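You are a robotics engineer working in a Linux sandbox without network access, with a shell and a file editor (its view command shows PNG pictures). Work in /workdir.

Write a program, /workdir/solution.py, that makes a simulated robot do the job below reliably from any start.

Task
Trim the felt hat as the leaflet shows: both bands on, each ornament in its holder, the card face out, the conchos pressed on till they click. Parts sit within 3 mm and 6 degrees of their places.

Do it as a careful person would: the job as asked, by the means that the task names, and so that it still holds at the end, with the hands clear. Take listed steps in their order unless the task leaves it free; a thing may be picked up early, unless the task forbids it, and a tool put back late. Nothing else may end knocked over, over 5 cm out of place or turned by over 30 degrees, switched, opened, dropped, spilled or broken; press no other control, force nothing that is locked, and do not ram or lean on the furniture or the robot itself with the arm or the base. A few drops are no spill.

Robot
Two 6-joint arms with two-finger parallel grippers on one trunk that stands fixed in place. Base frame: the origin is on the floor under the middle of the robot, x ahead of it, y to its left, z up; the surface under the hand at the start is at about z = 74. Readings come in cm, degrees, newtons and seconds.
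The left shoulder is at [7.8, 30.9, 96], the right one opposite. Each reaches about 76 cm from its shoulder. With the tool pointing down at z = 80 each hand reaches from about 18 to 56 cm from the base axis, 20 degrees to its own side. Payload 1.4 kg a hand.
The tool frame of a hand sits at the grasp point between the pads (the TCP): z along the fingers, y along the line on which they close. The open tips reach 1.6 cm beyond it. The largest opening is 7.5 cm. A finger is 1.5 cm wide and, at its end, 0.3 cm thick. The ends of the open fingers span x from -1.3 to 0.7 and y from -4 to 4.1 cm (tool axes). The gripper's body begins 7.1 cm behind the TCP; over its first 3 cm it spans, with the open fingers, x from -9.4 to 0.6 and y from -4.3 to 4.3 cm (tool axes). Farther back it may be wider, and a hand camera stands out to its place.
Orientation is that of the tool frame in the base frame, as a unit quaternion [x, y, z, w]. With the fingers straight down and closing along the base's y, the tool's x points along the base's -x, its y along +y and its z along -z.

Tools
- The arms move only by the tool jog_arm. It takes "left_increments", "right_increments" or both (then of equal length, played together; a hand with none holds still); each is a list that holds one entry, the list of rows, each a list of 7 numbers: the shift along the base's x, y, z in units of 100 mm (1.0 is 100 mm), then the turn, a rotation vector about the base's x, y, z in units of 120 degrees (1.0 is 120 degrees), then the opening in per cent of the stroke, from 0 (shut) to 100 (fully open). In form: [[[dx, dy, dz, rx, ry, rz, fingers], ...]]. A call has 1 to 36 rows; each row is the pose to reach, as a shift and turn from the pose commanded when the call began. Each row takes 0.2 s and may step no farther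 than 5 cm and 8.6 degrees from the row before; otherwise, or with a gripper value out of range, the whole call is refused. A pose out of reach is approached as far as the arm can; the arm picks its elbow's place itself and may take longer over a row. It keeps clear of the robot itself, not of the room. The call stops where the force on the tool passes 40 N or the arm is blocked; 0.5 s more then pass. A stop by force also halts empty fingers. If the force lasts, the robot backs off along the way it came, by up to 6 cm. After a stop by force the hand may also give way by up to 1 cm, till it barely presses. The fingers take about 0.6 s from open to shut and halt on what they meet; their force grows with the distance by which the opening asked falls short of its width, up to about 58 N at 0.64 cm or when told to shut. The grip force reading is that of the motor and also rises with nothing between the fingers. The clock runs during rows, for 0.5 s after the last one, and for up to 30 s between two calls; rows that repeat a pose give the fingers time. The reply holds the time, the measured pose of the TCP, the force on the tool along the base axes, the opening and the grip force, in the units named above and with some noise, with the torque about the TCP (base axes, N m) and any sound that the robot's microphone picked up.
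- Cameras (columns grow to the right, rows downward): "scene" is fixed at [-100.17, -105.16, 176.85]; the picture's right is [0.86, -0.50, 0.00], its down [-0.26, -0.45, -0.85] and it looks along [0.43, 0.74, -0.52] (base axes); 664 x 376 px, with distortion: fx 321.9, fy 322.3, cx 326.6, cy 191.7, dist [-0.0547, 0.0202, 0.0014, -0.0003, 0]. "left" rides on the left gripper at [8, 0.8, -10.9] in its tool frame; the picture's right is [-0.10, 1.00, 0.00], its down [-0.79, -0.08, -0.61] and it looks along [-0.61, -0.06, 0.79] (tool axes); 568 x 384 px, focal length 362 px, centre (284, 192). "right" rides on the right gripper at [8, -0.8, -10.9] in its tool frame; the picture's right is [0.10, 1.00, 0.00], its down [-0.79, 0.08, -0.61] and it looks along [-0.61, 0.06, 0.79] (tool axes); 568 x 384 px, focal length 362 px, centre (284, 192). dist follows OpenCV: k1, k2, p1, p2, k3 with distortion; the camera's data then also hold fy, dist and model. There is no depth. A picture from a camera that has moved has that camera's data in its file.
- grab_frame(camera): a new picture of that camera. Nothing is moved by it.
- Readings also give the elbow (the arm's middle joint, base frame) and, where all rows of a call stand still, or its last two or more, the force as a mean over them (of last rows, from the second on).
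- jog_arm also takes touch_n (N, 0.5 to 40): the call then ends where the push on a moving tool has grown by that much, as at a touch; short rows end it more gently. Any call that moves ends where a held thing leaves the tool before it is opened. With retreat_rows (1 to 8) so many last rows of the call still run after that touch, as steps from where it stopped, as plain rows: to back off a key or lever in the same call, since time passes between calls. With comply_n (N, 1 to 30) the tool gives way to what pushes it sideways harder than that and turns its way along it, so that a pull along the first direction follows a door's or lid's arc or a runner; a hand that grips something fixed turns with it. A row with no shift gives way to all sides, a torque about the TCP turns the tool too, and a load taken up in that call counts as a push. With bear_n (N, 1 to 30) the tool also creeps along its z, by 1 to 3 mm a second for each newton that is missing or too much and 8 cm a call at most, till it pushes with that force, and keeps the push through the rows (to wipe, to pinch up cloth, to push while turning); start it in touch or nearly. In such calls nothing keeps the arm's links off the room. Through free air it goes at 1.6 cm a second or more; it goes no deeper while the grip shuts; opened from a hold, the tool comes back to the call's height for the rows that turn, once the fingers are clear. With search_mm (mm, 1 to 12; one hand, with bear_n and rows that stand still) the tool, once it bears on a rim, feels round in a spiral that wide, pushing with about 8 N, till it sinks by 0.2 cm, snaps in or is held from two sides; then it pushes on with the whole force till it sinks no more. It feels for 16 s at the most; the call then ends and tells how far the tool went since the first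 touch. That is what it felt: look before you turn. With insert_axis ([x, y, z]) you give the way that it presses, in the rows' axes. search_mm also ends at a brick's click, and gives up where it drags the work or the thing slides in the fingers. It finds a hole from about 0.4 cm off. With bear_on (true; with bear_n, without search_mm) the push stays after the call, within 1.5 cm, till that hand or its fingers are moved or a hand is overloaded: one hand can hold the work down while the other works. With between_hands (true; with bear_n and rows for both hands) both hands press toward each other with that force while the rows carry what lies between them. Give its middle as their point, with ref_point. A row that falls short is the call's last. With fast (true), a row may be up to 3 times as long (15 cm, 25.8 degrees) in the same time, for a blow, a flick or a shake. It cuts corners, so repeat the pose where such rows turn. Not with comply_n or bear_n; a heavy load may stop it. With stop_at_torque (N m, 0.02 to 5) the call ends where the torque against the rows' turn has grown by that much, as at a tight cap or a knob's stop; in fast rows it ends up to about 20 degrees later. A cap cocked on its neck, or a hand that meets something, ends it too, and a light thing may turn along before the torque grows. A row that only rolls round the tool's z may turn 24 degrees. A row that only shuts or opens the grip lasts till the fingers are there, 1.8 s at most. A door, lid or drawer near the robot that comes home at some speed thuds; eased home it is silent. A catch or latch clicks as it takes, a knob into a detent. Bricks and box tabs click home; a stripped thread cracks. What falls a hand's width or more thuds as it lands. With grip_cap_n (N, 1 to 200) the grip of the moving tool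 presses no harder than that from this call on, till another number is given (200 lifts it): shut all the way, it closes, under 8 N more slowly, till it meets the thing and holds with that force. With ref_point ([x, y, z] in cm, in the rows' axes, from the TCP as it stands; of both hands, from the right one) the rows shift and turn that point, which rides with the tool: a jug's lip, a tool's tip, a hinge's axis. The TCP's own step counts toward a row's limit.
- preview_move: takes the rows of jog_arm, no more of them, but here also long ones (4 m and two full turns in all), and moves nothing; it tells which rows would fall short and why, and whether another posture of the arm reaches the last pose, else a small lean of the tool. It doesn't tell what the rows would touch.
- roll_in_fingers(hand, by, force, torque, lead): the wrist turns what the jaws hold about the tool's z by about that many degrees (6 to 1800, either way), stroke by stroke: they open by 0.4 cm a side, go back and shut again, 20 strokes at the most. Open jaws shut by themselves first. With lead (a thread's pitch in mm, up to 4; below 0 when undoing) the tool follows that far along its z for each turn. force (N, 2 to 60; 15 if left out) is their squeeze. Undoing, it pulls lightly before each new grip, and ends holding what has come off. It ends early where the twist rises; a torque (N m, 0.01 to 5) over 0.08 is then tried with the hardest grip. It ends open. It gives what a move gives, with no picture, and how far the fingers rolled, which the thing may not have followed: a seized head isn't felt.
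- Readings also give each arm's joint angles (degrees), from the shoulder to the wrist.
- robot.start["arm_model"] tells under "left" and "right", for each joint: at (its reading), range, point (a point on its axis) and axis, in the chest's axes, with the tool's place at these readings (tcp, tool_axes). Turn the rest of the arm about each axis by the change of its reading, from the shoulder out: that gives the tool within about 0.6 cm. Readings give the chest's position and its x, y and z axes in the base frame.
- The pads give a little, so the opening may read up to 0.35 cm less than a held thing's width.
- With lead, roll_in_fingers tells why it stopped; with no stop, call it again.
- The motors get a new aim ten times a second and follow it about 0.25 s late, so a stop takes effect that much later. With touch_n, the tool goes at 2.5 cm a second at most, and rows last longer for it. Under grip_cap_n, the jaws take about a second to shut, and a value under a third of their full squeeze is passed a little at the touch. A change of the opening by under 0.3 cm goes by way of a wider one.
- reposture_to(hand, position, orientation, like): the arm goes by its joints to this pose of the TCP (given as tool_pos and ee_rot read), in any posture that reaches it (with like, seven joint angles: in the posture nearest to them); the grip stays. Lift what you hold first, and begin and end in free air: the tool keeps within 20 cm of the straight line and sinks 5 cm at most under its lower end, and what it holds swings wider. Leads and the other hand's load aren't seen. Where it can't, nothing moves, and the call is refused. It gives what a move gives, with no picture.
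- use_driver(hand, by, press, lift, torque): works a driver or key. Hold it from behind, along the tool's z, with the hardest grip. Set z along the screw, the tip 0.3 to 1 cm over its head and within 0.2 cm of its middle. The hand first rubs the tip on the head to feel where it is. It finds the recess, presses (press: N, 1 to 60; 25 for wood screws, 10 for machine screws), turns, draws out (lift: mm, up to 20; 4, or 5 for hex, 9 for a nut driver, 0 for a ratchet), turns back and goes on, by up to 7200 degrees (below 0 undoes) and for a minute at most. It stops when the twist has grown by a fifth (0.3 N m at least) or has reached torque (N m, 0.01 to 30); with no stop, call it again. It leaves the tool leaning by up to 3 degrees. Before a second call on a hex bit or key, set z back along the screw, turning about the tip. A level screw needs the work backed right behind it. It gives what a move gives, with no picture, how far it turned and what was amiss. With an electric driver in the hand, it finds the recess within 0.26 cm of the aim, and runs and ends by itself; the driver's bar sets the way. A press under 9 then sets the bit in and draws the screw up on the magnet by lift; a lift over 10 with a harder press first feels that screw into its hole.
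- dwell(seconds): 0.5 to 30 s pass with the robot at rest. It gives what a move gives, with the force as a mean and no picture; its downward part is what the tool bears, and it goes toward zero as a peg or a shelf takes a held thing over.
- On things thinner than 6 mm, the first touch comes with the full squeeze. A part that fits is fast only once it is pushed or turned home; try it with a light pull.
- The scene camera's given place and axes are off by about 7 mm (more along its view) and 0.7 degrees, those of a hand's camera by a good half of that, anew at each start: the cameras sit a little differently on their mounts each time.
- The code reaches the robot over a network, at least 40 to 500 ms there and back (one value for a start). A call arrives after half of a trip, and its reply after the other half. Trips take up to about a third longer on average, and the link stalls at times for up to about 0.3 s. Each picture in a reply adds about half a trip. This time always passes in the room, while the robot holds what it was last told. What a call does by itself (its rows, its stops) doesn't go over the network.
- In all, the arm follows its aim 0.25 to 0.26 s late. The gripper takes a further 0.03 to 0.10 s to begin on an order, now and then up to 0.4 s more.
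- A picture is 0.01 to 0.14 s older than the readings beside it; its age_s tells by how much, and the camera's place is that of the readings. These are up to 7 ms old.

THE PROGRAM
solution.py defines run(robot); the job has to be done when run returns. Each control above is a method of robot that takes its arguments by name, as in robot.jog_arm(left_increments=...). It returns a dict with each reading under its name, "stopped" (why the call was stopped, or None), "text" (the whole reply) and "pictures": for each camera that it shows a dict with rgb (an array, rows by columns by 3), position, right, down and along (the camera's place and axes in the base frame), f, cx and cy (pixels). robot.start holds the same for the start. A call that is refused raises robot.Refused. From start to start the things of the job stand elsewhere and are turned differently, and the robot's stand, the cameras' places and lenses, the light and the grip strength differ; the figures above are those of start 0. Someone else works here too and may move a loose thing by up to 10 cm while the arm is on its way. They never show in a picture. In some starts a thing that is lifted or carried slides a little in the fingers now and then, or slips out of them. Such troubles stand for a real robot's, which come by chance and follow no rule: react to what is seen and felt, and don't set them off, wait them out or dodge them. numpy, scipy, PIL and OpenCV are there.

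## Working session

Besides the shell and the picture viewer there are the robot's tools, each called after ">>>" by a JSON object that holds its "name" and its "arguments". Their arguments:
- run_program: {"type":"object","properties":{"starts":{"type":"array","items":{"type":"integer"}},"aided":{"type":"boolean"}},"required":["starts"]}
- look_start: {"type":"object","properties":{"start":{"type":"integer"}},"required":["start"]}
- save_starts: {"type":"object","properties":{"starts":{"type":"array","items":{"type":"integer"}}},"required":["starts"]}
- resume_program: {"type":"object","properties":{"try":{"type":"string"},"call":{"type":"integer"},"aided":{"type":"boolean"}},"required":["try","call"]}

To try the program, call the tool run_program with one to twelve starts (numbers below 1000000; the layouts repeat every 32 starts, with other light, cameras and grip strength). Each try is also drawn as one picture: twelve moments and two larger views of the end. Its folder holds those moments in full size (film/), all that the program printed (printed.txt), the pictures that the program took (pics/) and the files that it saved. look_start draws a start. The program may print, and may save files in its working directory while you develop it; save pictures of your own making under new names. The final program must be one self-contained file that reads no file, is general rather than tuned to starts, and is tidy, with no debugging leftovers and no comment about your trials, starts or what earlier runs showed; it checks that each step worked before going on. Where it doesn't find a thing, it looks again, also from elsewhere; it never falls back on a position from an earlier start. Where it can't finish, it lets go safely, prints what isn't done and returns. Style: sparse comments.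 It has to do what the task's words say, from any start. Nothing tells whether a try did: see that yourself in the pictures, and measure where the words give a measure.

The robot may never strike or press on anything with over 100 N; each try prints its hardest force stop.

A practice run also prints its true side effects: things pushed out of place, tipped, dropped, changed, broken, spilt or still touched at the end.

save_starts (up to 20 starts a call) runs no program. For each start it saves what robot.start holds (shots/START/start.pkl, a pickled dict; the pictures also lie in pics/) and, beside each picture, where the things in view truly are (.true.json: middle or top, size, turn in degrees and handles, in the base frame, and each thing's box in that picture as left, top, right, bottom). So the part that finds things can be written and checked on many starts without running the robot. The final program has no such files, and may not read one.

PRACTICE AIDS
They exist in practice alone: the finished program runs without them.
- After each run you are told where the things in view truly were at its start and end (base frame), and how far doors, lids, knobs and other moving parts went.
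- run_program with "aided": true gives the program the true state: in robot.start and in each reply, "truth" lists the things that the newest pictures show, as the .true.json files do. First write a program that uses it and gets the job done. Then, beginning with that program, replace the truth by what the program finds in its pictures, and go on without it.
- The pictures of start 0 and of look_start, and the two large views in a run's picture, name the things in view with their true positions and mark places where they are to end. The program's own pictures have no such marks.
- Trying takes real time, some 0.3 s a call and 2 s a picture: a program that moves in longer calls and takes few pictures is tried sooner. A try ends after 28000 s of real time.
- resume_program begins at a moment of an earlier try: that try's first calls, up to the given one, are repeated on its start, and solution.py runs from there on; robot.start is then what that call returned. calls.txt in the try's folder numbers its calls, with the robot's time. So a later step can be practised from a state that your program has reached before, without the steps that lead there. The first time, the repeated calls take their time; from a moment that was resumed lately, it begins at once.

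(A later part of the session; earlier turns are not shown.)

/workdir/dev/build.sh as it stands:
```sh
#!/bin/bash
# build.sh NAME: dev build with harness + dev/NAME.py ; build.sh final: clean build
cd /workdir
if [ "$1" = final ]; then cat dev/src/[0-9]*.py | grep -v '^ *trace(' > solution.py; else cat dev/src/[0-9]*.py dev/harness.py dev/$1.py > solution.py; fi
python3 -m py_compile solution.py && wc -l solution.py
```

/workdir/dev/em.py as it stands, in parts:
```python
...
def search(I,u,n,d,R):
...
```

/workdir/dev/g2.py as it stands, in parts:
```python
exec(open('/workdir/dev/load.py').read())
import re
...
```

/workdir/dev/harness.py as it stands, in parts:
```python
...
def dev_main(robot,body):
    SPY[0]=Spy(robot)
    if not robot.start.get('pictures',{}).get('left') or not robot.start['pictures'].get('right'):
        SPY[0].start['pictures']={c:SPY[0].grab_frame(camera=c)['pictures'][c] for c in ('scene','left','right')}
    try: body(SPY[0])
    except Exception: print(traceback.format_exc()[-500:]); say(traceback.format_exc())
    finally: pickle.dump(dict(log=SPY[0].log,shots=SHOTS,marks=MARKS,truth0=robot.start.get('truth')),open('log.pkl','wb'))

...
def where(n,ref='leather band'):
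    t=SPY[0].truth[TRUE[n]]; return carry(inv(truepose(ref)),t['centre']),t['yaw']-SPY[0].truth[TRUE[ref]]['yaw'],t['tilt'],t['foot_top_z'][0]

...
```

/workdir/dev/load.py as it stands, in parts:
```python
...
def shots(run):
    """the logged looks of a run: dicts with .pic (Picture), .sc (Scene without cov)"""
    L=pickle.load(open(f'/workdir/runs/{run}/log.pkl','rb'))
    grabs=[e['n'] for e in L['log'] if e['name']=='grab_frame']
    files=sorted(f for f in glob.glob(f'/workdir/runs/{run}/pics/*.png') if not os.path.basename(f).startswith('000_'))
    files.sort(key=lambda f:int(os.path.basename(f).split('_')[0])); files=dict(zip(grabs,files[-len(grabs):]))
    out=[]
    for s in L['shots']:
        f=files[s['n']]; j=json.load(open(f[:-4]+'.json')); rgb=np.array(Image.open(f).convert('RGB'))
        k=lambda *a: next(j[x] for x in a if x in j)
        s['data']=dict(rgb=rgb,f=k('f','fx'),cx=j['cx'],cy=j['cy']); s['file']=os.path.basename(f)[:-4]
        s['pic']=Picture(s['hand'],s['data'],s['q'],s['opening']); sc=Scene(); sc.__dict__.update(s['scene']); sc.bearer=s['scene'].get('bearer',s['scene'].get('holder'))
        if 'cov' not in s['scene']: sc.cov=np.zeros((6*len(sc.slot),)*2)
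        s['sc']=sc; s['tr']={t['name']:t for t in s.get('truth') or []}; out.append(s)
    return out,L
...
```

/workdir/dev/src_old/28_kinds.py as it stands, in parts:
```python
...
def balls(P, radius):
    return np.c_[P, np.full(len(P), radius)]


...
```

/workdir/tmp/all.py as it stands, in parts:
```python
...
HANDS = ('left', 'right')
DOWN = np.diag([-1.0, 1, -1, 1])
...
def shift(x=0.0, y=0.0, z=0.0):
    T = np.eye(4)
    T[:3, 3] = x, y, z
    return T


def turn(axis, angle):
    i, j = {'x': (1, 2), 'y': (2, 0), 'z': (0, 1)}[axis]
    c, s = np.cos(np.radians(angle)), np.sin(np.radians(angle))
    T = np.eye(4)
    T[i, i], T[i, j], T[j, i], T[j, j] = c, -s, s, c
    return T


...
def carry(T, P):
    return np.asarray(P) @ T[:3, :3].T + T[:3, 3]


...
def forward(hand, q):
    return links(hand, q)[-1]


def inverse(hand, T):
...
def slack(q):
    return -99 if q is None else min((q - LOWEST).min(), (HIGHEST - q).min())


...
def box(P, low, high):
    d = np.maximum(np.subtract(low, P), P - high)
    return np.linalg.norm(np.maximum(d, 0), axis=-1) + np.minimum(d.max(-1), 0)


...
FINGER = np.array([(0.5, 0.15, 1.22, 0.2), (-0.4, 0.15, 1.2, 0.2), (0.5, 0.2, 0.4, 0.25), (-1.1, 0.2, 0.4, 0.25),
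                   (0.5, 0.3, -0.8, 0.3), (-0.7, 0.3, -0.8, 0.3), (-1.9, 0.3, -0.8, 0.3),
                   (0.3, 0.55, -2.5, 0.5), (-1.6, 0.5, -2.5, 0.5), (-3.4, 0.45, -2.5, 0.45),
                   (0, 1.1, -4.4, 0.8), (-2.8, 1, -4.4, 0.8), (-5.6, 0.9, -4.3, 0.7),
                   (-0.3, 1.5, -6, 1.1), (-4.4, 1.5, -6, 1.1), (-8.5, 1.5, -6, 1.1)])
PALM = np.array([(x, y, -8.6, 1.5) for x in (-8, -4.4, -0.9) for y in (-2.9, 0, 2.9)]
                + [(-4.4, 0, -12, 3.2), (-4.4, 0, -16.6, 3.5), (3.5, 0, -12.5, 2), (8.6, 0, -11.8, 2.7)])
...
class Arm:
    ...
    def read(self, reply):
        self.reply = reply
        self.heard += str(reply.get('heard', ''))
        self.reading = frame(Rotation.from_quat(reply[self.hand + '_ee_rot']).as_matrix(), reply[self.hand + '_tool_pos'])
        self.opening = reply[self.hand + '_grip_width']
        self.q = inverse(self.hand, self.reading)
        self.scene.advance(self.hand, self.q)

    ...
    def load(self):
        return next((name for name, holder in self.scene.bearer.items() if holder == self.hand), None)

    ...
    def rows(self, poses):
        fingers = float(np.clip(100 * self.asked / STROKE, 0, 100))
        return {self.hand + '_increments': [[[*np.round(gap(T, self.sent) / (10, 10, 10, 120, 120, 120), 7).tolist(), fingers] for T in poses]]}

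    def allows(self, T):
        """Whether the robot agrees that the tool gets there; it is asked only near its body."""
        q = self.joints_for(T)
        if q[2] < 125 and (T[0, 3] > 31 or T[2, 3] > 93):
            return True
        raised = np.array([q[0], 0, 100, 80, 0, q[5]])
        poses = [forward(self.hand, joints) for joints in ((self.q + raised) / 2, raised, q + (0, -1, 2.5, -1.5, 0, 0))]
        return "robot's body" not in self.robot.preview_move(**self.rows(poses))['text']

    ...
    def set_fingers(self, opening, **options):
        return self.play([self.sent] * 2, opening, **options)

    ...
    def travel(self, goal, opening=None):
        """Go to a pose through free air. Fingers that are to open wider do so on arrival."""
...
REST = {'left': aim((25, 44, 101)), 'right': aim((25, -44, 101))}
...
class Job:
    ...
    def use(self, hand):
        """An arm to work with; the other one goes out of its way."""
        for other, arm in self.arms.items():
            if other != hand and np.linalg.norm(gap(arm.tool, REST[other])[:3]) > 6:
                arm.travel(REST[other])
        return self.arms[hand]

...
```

View /workdir/runs/029_start42/film.png

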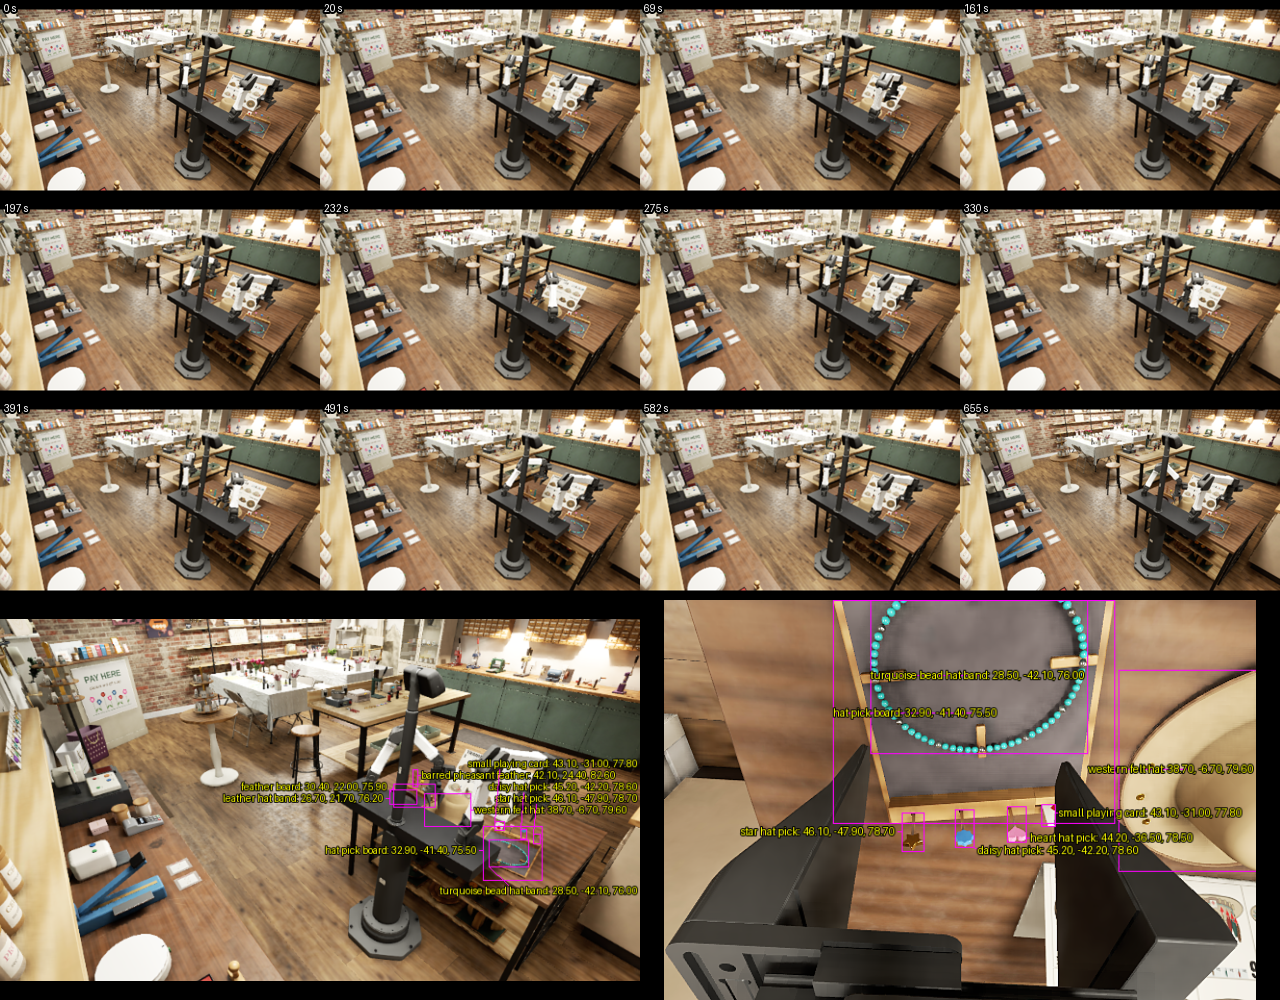

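```bash
cd /workdir; cat > tmp/d4.py <<'E'
exec(open('/workdir/dev/load.py').read())
import collections,re
for run in ('029_start73','029_start42'):
    L=pickle.load(open(f'/workdir/runs/{run}/log.pkl','rb'))
    c=collections.Counter(re.sub(r'[\d.]+','#',e['r']['text'])[:330] for e in L['log'] if e['name']=='preview_move')
    for k,v in c.most_common(6): print(v,k)
    print([e['r']['text'] for e in L['log'] if e['name']=='preview_move'][-1])
E
python3 tmp/d4.py; cat dev/g2.py; tail -n 30 runs/024_start*/printed.txt | cut -c1-200 | head -50
```

```text
116 every row is in reach
18 right hand would fall short: row # (row #: the arm would meet the robot's body; short by # cm and # degrees; no clear posture reaches the last pose from here; it does with the tool turned by [-#, #, #] degrees about the base axes)
6 right hand would fall short: row # (row #: the arm would meet the robot's body; short by # cm and # degrees; another posture of the arm reaches the last pose)
1 right hand would fall short: row # (row #: the arm would meet the robot's body; short by # cm and # degrees; no clear posture reaches the last pose from here)
1 left hand would fall short: row # (row #: the arm would meet the robot's body; short by # cm and # degrees; another posture of the arm reaches the last pose)
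every row is in reach
228 every row is in reach
108 left hand would fall short: row #, # (row #: the arm would meet the other arm; short by # cm and # degrees; no clear posture reaches the last pose from here)
78 right hand would fall short: row # (row #: the arm would meet the robot's body; short by # cm and # degrees; no clear posture reaches the last pose from here; it does with the tool turned by [-#, #, #] degrees about the base axes)
45 right hand would fall short: row # (row #: the arm would meet the robot's body; short by # cm and # degrees; no clear posture reaches the last pose from here; it does with the tool turned by [-#, #, -#] degrees about the base axes)
28 left hand would fall short: row #, # (row #: the arm would meet the other arm; short by # cm and # degrees; no clear posture reaches the last pose from here; it does with the tool turned by [-#, #, #] degrees about the base axes)
21 right hand would fall short: row # (row #: the arm would meet the robot's body; short by # cm and # degrees; another posture of the arm reaches the last pose)
every row is in reach
exec(open('/workdir/dev/load.py').read())
import re
L=pickle.load(open('runs/024_start7/log.pkl','rb')); G=L['marks']['guard']; D=[]
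f=FINGER+(0,3.75,0,0); balls=np.vstack([f,f*(1,-1,1,1),PALM]); rows=[]
for T,t in G:
    m=re.search(r"row (\d) \(row \d: the arm would meet the robot's body; short by ([\d.]+) cm and ([\d.]+)",t)
    if m and m[1]=='3':
        B=shift(float(m[2]))@T; q=inverse('left',B)
        if q is not None:
            P=carry(B,balls[:,:3]); d=box(P,(-30,-38,0),(14,38,85))-balls[:,3]; k=d.argmin()
            rows.append(np.r_[B[:3,3],q,d[k],balls[k,:3],float(m[3])])
rows=np.array(rows); np.set_printoptions(precision=1)
print(len(rows)); print(rows[np.argsort(rows[:,5])][::2,:13].round(1))
[224 267s] -0.6 [13.8  -0.04  0.53] [-3.3, -0.6, 6.7] [13.8, -0.1, 1.1, 1] ([38.1, -7.7, 79.6], -90.0)
[225 268s] -1 [13.81 -0.04  0.5 ] [-3.1, -1.3, 9.6] [13.8, -0.1, 1.1, 1] ([38.1, -7.7, 79.6], -90.0)
[226 269s] -1.5 [13.78 -0.05  0.47] [-5.7, -2.9, 13.7] [13.8, -0.1, 1.1, 0] ([38.1, -7.7, 79.6], -90.0)
[227 269s] -2 [13.82 -0.06  0.43] [-4.4, -2.3, 16.9] [13.8, -0.1, 1.1, 0] ([38.1, -7.7, 79.6], -90.0)
[228 271s] -2.6 [13.79 -0.04  0.38] [-5.0, -3.6, 21.4] [13.8, -0.1, 1.1, 0] ([38.1, -7.7, 79.6], -90.0)
[229 272s] -3.3 [13.79 -0.06  0.33] [0.3, -2.3, 24.9] [13.8, -0.1, 1.1, 0] ([38.1, -7.7, 79.6], -90.0)
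[230 273s] -4 [13.79 -0.08  0.26] [-1.6, -3.3, 30.9] [13.8, -0.1, 1.1, 0] ([38.1, -7.7, 79.6], -90.0)
[235 278s] done concho 1 hat 39/50 leather 0/21 concho  33/40 [13.84 -0.02  0.73] [13.8, -0.1, 1.1, 0]
[244 294s] see concho 2 concho  27/35 [26.13 39.66 74.  ]
[333 294s] plans [(np.float64(2.0), array([22.,  2., 74.])), (np.float64(2.0), array([24.,  6., 74.])), (np.float64(2.6), array([24.  , 14.  , 74.86])), (np.float64(4.1), array([22.  , 14.  , 74.86]))
[348 317s] lift concho 2 concho  21/33 2.3 [-0.02 -0.    0.07  0.3   0.16 -0.04] [-0.08  0.01  0.01 -0.1  -0.44  0.  ]
[355 339s] put concho 2 hat 23/30 leather 41/54 concho  27/38 [21.91  1.8  74.  ]
[365 347s] pitch 10.000000000000012 -105.00000000000001 -165.00000000000003
[366 359s] CALL []
Traceback (most recent call last):
  File "solution.py", line 1221, in dev_main
    try: body(SPY[0])
         ~~~~^^^^^^^^
  File "solution.py", line 1270, in body
    job.lift_concho(R,n,b[1]); spin=b[2]@inv(b[1])
    ~~~~~~~~~~~~~~~^^^^^^^^^^
  File "solution.py", line 1169, in lift_concho
    off = self.take(arm, name, grasp, 2.2, 4.4, 2.33)
  File "solution.py", line 996, in take
    arm.travel(place(above + 2), opening)
    ~~~~~~~~~~^^^^^^^^^^^^^^^^^^^^^^^^^^^
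  File "solution.py", line 923, in travel
    raise Failed(f'the {self.hand} arm stopped on its way: {stop}')
<run_path>.Failed: the right arm stopped on its way: a row fell short
```

```bash
cd /workdir; cat > dev/g3.py <<'E'
def body(r):
    job=Job(r); sc=job.scene; rng=np.random.default_rng(int(r.start['left_tool_pos'][0]*100)); G=MARKS['guard']=[]
    for hand in HANDS:
        arm=job.use(hand); arm.travel(REST[hand])
        for op in (0,4.2):
            arm.set_fingers(op); arm.set_fingers(op); n=0
            f=FINGER+(0,op/2,0,0); balls=np.vstack([f,f*(1,-1,1,1),PALM])
            while n<110:
                T=shift(rng.uniform(13,22),rng.uniform(-16,12),75.6+rng.uniform(0,3)*rng.integers(2))@turn('z',rng.uniform(0,360))@turn('y',rng.uniform(0,38))@turn('z',rng.uniform(0,360))@DOWN
                q=inverse(hand,T)
                if slack(q)<3: continue
                P=carry(T,balls[:,:3]); d=(box(P,(-30,-38,80),(14,38,85))-balls[:,3]).min()
                if not 0.5<d<5 or (P[:,2]-balls[:,3]).min()<73.7: continue
                raised=np.array([q[0],0,100,80,0,q[5]])
                t=r.preview_move(**arm.rows([forward(hand,j) for j in ((arm.q+raised)/2,raised,q)]))['text']
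                G.append((hand,op,T,t)); n+=1
    print(len(G))
def run(robot): dev_main(robot,body)
E
dev/build.sh g3
```

```text
2180 solution.py
```

>>> {"name": "run_program", "arguments": {"starts": [9,10], "aided": true}}

```text
start 9: the program ran to its end; ended at 72 s after 450 calls; force stops 0; side effects: none; picture: runs/030_start9/film.png
truly, at the start (base frame, cm): western felt hat middle [39.3, -9.6, 79.6], turned -88.0 degrees; leather hat band middle [27.0, 24.2, 76.2], turned -83.0 degrees; turquoise bead hat band middle [27.9, -40.7, 76.0], turned -90.0 degrees; barred pheasant feather middle [44.2, 24.0, 82.6], turned -91.0 degrees; teal feather middle [44.3, 12.4, 82.0], turned -91.0 degrees; red feather middle [44.3, 29.8, 81.4], turned -91.0 degrees; dried button flower middle [44.2, 18.2, 80.3], turned -91.0 degrees; star hat pick middle [44.4, -49.1, 78.7], turned -89.0 degrees; heart hat pick middle [44.3, -37.5, 78.5], turned -89.0 degrees; daisy hat pick middle [44.3, -43.3, 78.6], turned -89.0 degrees; small playing card middle [44.0, -31.9, 77.8], turned -90.0 degrees; silver concho middle [44.7, 41.7, 74.5], turned -13.0 degrees; hat pick board middle [32.4, -40.7, 75.5], turned -90.0 degrees; feather board middle [32.5, 21.3, 75.9], turned -91.0 degrees
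truly, at the end (base frame, cm): western felt hat middle [39.3, -9.6, 79.6], turned -88.0 degrees; leather hat band middle [27.0, 24.2, 76.2], turned -83.0 degrees; turquoise bead hat band middle [27.9, -40.7, 76.0], turned -90.0 degrees; barred pheasant feather middle [44.2, 24.0, 82.6], turned -91.0 degrees; teal feather middle [44.3, 12.4, 82.0], turned -91.0 degrees; red feather middle [44.3, 29.8, 81.4], turned -91.0 degrees; dried button flower middle [44.2, 18.2, 80.3], turned -91.0 degrees; heart hat pick middle [44.3, -37.5, 78.5], turned -89.0 degrees; daisy hat pick middle [44.3, -43.3, 78.6], turned -89.0 degrees; silver concho middle [44.7, 41.7, 74.5], turned -13.0 degrees; hat pick board middle [32.4, -40.7, 75.5], turned -90.0 degrees; feather board middle [32.5, 21.3, 75.9], turned -91.0 degrees
440

start 10: the program ran to its end; ended at 103 s after 450 calls; force stops 0; side effects: none; picture: runs/030_start10/film.png
truly, at the start (base frame, cm): western felt hat middle [37.5, -9.0, 79.6], turned -90.0 degrees; leather hat band middle [26.7, 21.7, 76.2], turned -92.0 degrees; turquoise bead hat band middle [28.5, -42.1, 76.0], turned -81.0 degrees; barred pheasant feather middle [42.1, 24.4, 82.6], turned -92.0 degrees; teal feather middle [42.0, 12.8, 82.0], turned -92.0 degrees; red feather middle [42.3, 30.2, 81.4], turned -92.0 degrees; dried button flower middle [42.0, 18.6, 80.3], turned -92.0 degrees; star hat pick middle [46.1, -47.9, 78.7], turned -81.0 degrees; heart hat pick middle [44.2, -36.5, 78.5], turned -81.0 degrees; daisy hat pick middle [45.2, -42.2, 78.6], turned -81.0 degrees; small playing card middle [43.1, -31.0, 77.8], turned -81.0 degrees; silver concho middle [30.4, 42.7, 74.5], turned 129.0 degrees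; silver concho middle [50.9, 22.1, 74.5], turned 83.0 degrees; hat pick board middle [32.9, -41.4, 75.5], turned -81.0 degrees; feather board middle [30.4, 22.0, 75.9], turned -92.0 degrees
truly, at the end (base frame, cm): western felt hat middle [37.5, -9.0, 79.6], turned -90.0 degrees; leather hat band middle [26.7, 21.7, 76.2], turned -92.0 degrees; turquoise bead hat band middle [28.5, -42.1, 76.0], turned -81.0 degrees; barred pheasant feather middle [42.1, 24.4, 82.6], turned -92.0 degrees; teal feather middle [42.0, 12.8, 82.0], turned -92.0 degrees; red feather middle [42.3, 30.2, 81.4], turned -92.0 degrees; dried button flower middle [42.0, 18.6, 80.3], turned -92.0 degrees; star hat pick middle [46.1, -47.9, 78.7], turned -81.0 degrees; daisy hat pick middle [45.2, -42.2, 78.6], turned -81.0 degrees; small playing card middle [43.1, -31.0, 77.8], turned -81.0 degrees; silver concho middle [30.4, 42.7, 74.5], turned 129.0 degrees; silver concho middle [50.9, 22.1, 74.5], turned 83.0 degrees; hat pick board middle [32.9, -41.4, 75.5], turned -81.0 degrees; feather board middle [30.4, 22.0, 75.9], turned -92.0 degrees
440
```

```bash
cd /workdir; cat > tmp/d5.py <<'E'
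exec(open('/workdir/dev/load.py').read())
G=sum([pickle.load(open(f'runs/030_start{s}/log.pkl','rb'))['marks']['guard'] for s in (9,10)],[])
y=np.array(["robot's body" in g[3] for g in G]); print(len(G),y.mean(), sum('in reach' in g[3] for g in G))
def B(op):
    f=FINGER+(0,op/2,0,0); return np.vstack([f,f*(1,-1,1,1),PALM])
P=np.array([carry(T,B(op)[:,:3]) for h,op,T,t in G]); R=B(0)[:,3]
grp=np.r_[[0]*7+[1]*3+[2]*6,[0]*7+[1]*3+[2]*6,[3]*9,4,4,5,6]
def D(p): return box(P,(-30,-38,p[0]),(p[1],38,p[2]))-R-np.array(p[3:10])[grp]
def loss(p):
    d=D(p).min(1); return np.mean(np.logaddexp(0,np.where(y,d,-d)/.15))
from scipy.optimize import minimize
for z0 in (70,76,80):
    r=minimize(loss,[z0,14,85]+[2.7]*7,method='Powell'); d=D(r.x).min(1)
    print(r.x.round(2),round(r.fun,3),'err',((d<0)!=y).sum(), np.bincount(grp[D(r.x).argmin(1)][abs(d)<.5],minlength=7))
d=D([0,14,85]+[2.7]*7).min(1); print('old',((d<0)&~y).sum(),((d>0)&y).sum())
d=D(r.x).min(1); k=D(r.x).argmin(1)
for i in np.where(((d<0)!=y)&(abs(d)>.3))[0][:25]: print(G[i][0][0],G[i][1],y[i],round(d[i],2),B(0)[k[i],:3],P[i,k[i]].round(1),inverse(G[i][0],G[i][2]).round(0))
E
OMP_NUM_THREADS=1 python3 tmp/d5.py
```

```text
880 0.5022727272727273 438
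[ 70.    13.37  84.35   2.93   4.11   3.41   2.96 -50.81 -52.83   1.19] 0.34 err 94 [17 76 32 24  0  0 47]
[ 79.59  13.13  84.2    3.2    4.53   3.63   3.22 -12.08 -13.71   1.39] 0.344 err 95 [  0 104  29  24   0   0  48]
[ 79.58  13.13  84.21   3.19   4.53   3.63   3.22 -12.41 -14.03   1.38] 0.344 err 94 [  0 104  29  24   0   0  48]
old 235 14
l 0 True 0.73 [ 0.3   0.55 -2.5 ] [ 18.9 -12.2  80.2] [-64.  55.  74.  61.  -8. 101.]
l 0 True 0.83 [ 0.3   0.55 -2.5 ] [18.8 -8.8 78. ] [-57.  62.  74.  64. -25.  85.]
l 0 True 0.74 [ 0.3   0.55 -2.5 ] [ 18.6 -14.5  77.9] [-61.  61.  76.  43. -29.  81.]
l 0 True 0.42 [ 0.3  -0.55 -2.5 ] [18.3 -0.8 78. ] [-61.  56.  83.  62.  -9.  20.]
l 0 True 0.49 [ 0.3   0.55 -2.5 ] [18.4 -3.2 77.9] [-52.  50. 100.  41. -30.  64.]
l 4.2 True 0.46 [  8.6   0.  -11.8] [14.7 -0.5 88.4] [-63.  48.  88.  45.  -3.  27.]
l 4.2 True 0.32 [ 0.3  -0.55 -2.5 ] [ 18.5 -12.3  80.3] [-63.  69.  50.  77. -15.  36.]
l 4.2 True 0.46 [  8.6   0.  -11.8] [14.2 -3.6 88.6] [-61.  51.  86.  47. -10.  42.]
r 0 True 0.8 [ 0.3  -0.55 -2.5 ] [18.8 10.6 78.1] [ 60.  49.  96.  29.  22. -77.]
r 0 True 0.65 [ 0.3  -0.55 -2.5 ] [18.8 11.  80.4] [ 62.  52.  81.  49.  17. -70.]
r 0 True 0.58 [  8.6   0.  -11.8] [13.6 14.8 88.8] [ 64.  67.  54.  83.   1. -80.]
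r 0 False -0.52 [ 0.3  -0.55 -2.5 ] [17.6 -6.  79.6] [ 56.  25. 127.  35.  -3. -86.]
r 0 True 0.3 [ 0.3   0.55 -2.5 ] [18.5  7.8 79.7] [ 66.  55.  74.  63.  -0. -56.]
r 0 False -1.04 [ 0.3   0.55 -2.5 ] [ 16.9 -10.6  78.2] [ 44.  29. 133.  25.  18. -22.]
r 4.2 False -0.62 [ 0.3   0.55 -2.5 ] [ 17.5 -10.6  80.2] [ 47.  17. 138.  27.   1. -30.]
r 4.2 False -0.39 [ 0.3  -0.55 -2.5 ] [ 17.7 -12.8  78.9] [ 36.  22. 140.  25.  10. -87.]
r 4.2 False -0.46 [ 0.3   0.55 -2.5 ] [17.3 -6.  77.8] [ 52.  34. 121.  38.   3. -44.]
r 4.2 True 1.27 [ 0.3   0.55 -2.5 ] [19.2  8.  77.8] [ 64.  69.  54.  76.   2. -20.]
r 4.2 False -0.78 [ 0.3  -0.55 -2.5 ] [17.4 -2.6 80.5] [  54.   34.  113.   45.    8. -103.]
r 4.2 True 1.06 [ 0.3   0.55 -2.5 ] [19.2 13.  81. ] [ 64.  50.  80.  46.   9. -42.]
r 4.2 False -0.33 [ 0.3   0.55 -2.5 ] [ 17.8 -12.3  80.7] [ 36.   9. 151.  15.  11. -35.]
r 4.2 False -0.73 [ 0.3   0.55 -2.5 ] [17.4 -5.  80.2] [ 55.  22. 130.  28.  -0. -43.]
r 4.2 False -0.34 [-8.5  1.5 -6. ] [17.5 -6.8 83.9] [ 48.  27. 127.  44.   8.  47.]
r 4.2 False -0.76 [ 0.3   0.55 -2.5 ] [ 17.4 -12.1  79.5] [ 50.  20. 136.  36. -10. -50.]
r 4.2 False -0.75 [ 0.3  -0.55 -2.5 ] [ 17.4 -10.5  79.3] [ 52.  21. 135.  24.  -0. -64.]
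```

```bash
cd /workdir; cat > tmp/d5.py <<'E'
exec(open('/workdir/dev/load.py').read())
import re
G=sum([pickle.load(open(f'runs/030_start{s}/log.pkl','rb'))['marks']['guard'] for s in (9,10)],[])
def B(op):
    f=FINGER+(0,op/2,0,0); return np.vstack([f,f*(1,-1,1,1),PALM])
R=B(0)[:,3]; X=[]; 
for h,op,T,t in G:
    m=re.search(r"short by ([\d.]+) cm and ([\d.]+)",t); X.append((float(m[1]),float(m[2])) if m else (0,0))
X=np.array(X); print(np.histogram(X[:,0],[0,.01,.3,.6,1,2,3,5,8,12,30]))
P=np.array([carry(T,B(op)[:,:3]) for h,op,T,t in G]); y=X[:,0]>0
print(set(re.sub(r'[\d.]+','#',g[3])[:70] for g in G))
d=box(P,(-30,-38,0),(14,38,85))-R
for lo in np.arange(0,5,.5):
    s=(d.min(1)>lo)&(d.min(1)<=lo+.5); print(lo,s.sum(),'ok',(s&~y).sum(),'short<2',(s&y&(X[:,0]<2)).sum(),'far',(s&(X[:,0]>=2)).sum())
# least clearance of each ball among the allowed
ok=~y
for k in list(range(16))+list(range(32,45)):
    dd=np.minimum(d[ok,k],d[ok,k+16]) if k<16 else d[ok,k]; i=np.argsort(dd)[:4]; print(B(0)[k],dd[i].round(1),P[ok][i[0],k].round(1))
E
OMP_NUM_THREADS=1 python3 tmp/d5.py
```

```text
(array([438,   0,   1,   3,  25,  22,  61,  66, 140, 124]), array([ 0.  ,  0.01,  0.3 ,  0.6 ,  1.  ,  2.  ,  3.  ,  5.  ,  8.  , 12.  , 30.  ]))
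{'every row is in reach', 'right hand would fall short: row # (row #: the arm would meet the robo', 'left hand would fall short: row # (row #: the arm would meet the robot'}
0.0 28 ok 0 short<2 0 far 28
0.5 181 ok 51 short<2 2 far 128
1.0 140 ok 47 short<2 3 far 90
1.5 139 ok 49 short<2 14 far 76
2.0 112 ok 72 short<2 9 far 31
2.5 77 ok 61 short<2 1 far 15
3.0 57 ok 51 short<2 0 far 6
3.5 55 ok 55 short<2 0 far 0
4.0 33 ok 33 short<2 0 far 0
4.5 19 ok 19 short<2 0 far 0
[0.5  0.15 1.22 0.2 ] [1.1 1.4 1.5 1.6] [ 15.5 -14.   74.8]
[-0.4   0.15  1.2   0.2 ] [1.8 1.9 2.  2.1] [ 16.2 -14.4  74.4]
[0.5  0.2  0.4  0.25] [1.3 1.7 1.7 1.9] [ 15.8 -14.3  75.5]
[-1.1   0.2   0.4   0.25] [2.5 2.5 2.6 3. ] [16.8  8.2 75.5]
[ 0.5  0.3 -0.8  0.3] [1.7 1.9 2.2 2.4] [ 16.3 -14.6  76.6]
[-0.7  0.3 -0.8  0.3] [2.6 2.9 3.  3. ] [ 17.2 -15.1  76. ]
[-1.9  0.3 -0.8  0.3] [3.3 3.3 3.4 3.6] [ 17.6 -14.   79.4]
[ 0.3   0.55 -2.5   0.5 ] [2.2 2.4 2.6 2.8] [ 17.3 -15.1  77.9]
[-1.6  0.5 -2.5  0.5] [3.4 3.7 3.8 3.8] [ 17.9 -14.1  81.1]
[-3.4   0.45 -2.5   0.45] [3.4 3.9 4.  4.1] [ 17.8 -12.3  80.8]
[ 0.   1.1 -4.4  0.8] [2.6 2.7 2.8 2.8] [ 18.5 -15.4  79.5]
[-2.8  1.  -4.4  0.8] [3.2 3.4 3.6 3.7] [ 18.  -12.6  82.9]
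[-5.6  0.9 -4.3  0.7] [3.1 3.8 3.8 3.8] [17.8 -9.9 82.4]
[-0.3  1.5 -6.   1.1] [2.5 2.6 2.7 2.7] [24.7 10.9 81.6]
[-4.4  1.5 -6.   1.1] [2.7 2.8 3.3 3.5] [25.   6.8 81.4]
[-8.5  1.5 -6.   1.1] [2.4 2.7 2.8 2.8] [17.5 -6.8 83.9]
[-8.  -2.9 -8.6  1.5] [2.8 3.3 3.4 3.4] [18.3 -7.5 84.5]
[-8.   0.  -8.6  1.5] [4.8 5.  5.3 5.4] [19.9 -5.5 87.2]
[-8.   2.9 -8.6  1.5] [2.4 2.7 3.  3.1] [17.2 -6.6 87.2]
[-4.4 -2.9 -8.6  1.5] [2.9 3.  3.  3. ] [18.4 -5.4 85.5]
[-4.4  0.  -8.6  1.5] [5.3 5.4 5.5 5.5] [20.8 -6.4 83.1]
[-4.4  2.9 -8.6  1.5] [2.4 2.8 2.8 3.2] [17.9 -6.3 82.7]
[-0.9 -2.9 -8.6  1.5] [2.2 2.3 2.4 2.7] [17.7 -1.2 83.6]
[-0.9  0.  -8.6  1.5] [3.2 3.7 3.7 3.7] [ 18.6 -13.   86.1]
[-0.9  2.9 -8.6  1.5] [2.1 2.2 2.4 2.4] [ 17.6 -12.1  83.8]
[ -4.4   0.  -12.    3.2] [3.2 4.4 4.6 4.6] [20.3 -5.7 86.4]
[ -4.4   0.  -16.6   3.5] [4.3 4.5 4.6 5.6] [21.6 24.6 86.7]
[  3.5   0.  -12.5   2. ] [1.7 2.  2.3 2.3] [15.5  0.4 88.4]
[  8.6   0.  -11.8   2.7] [0.5 0.5 0.5 0.5] [15.9  8.2 87.6]
```

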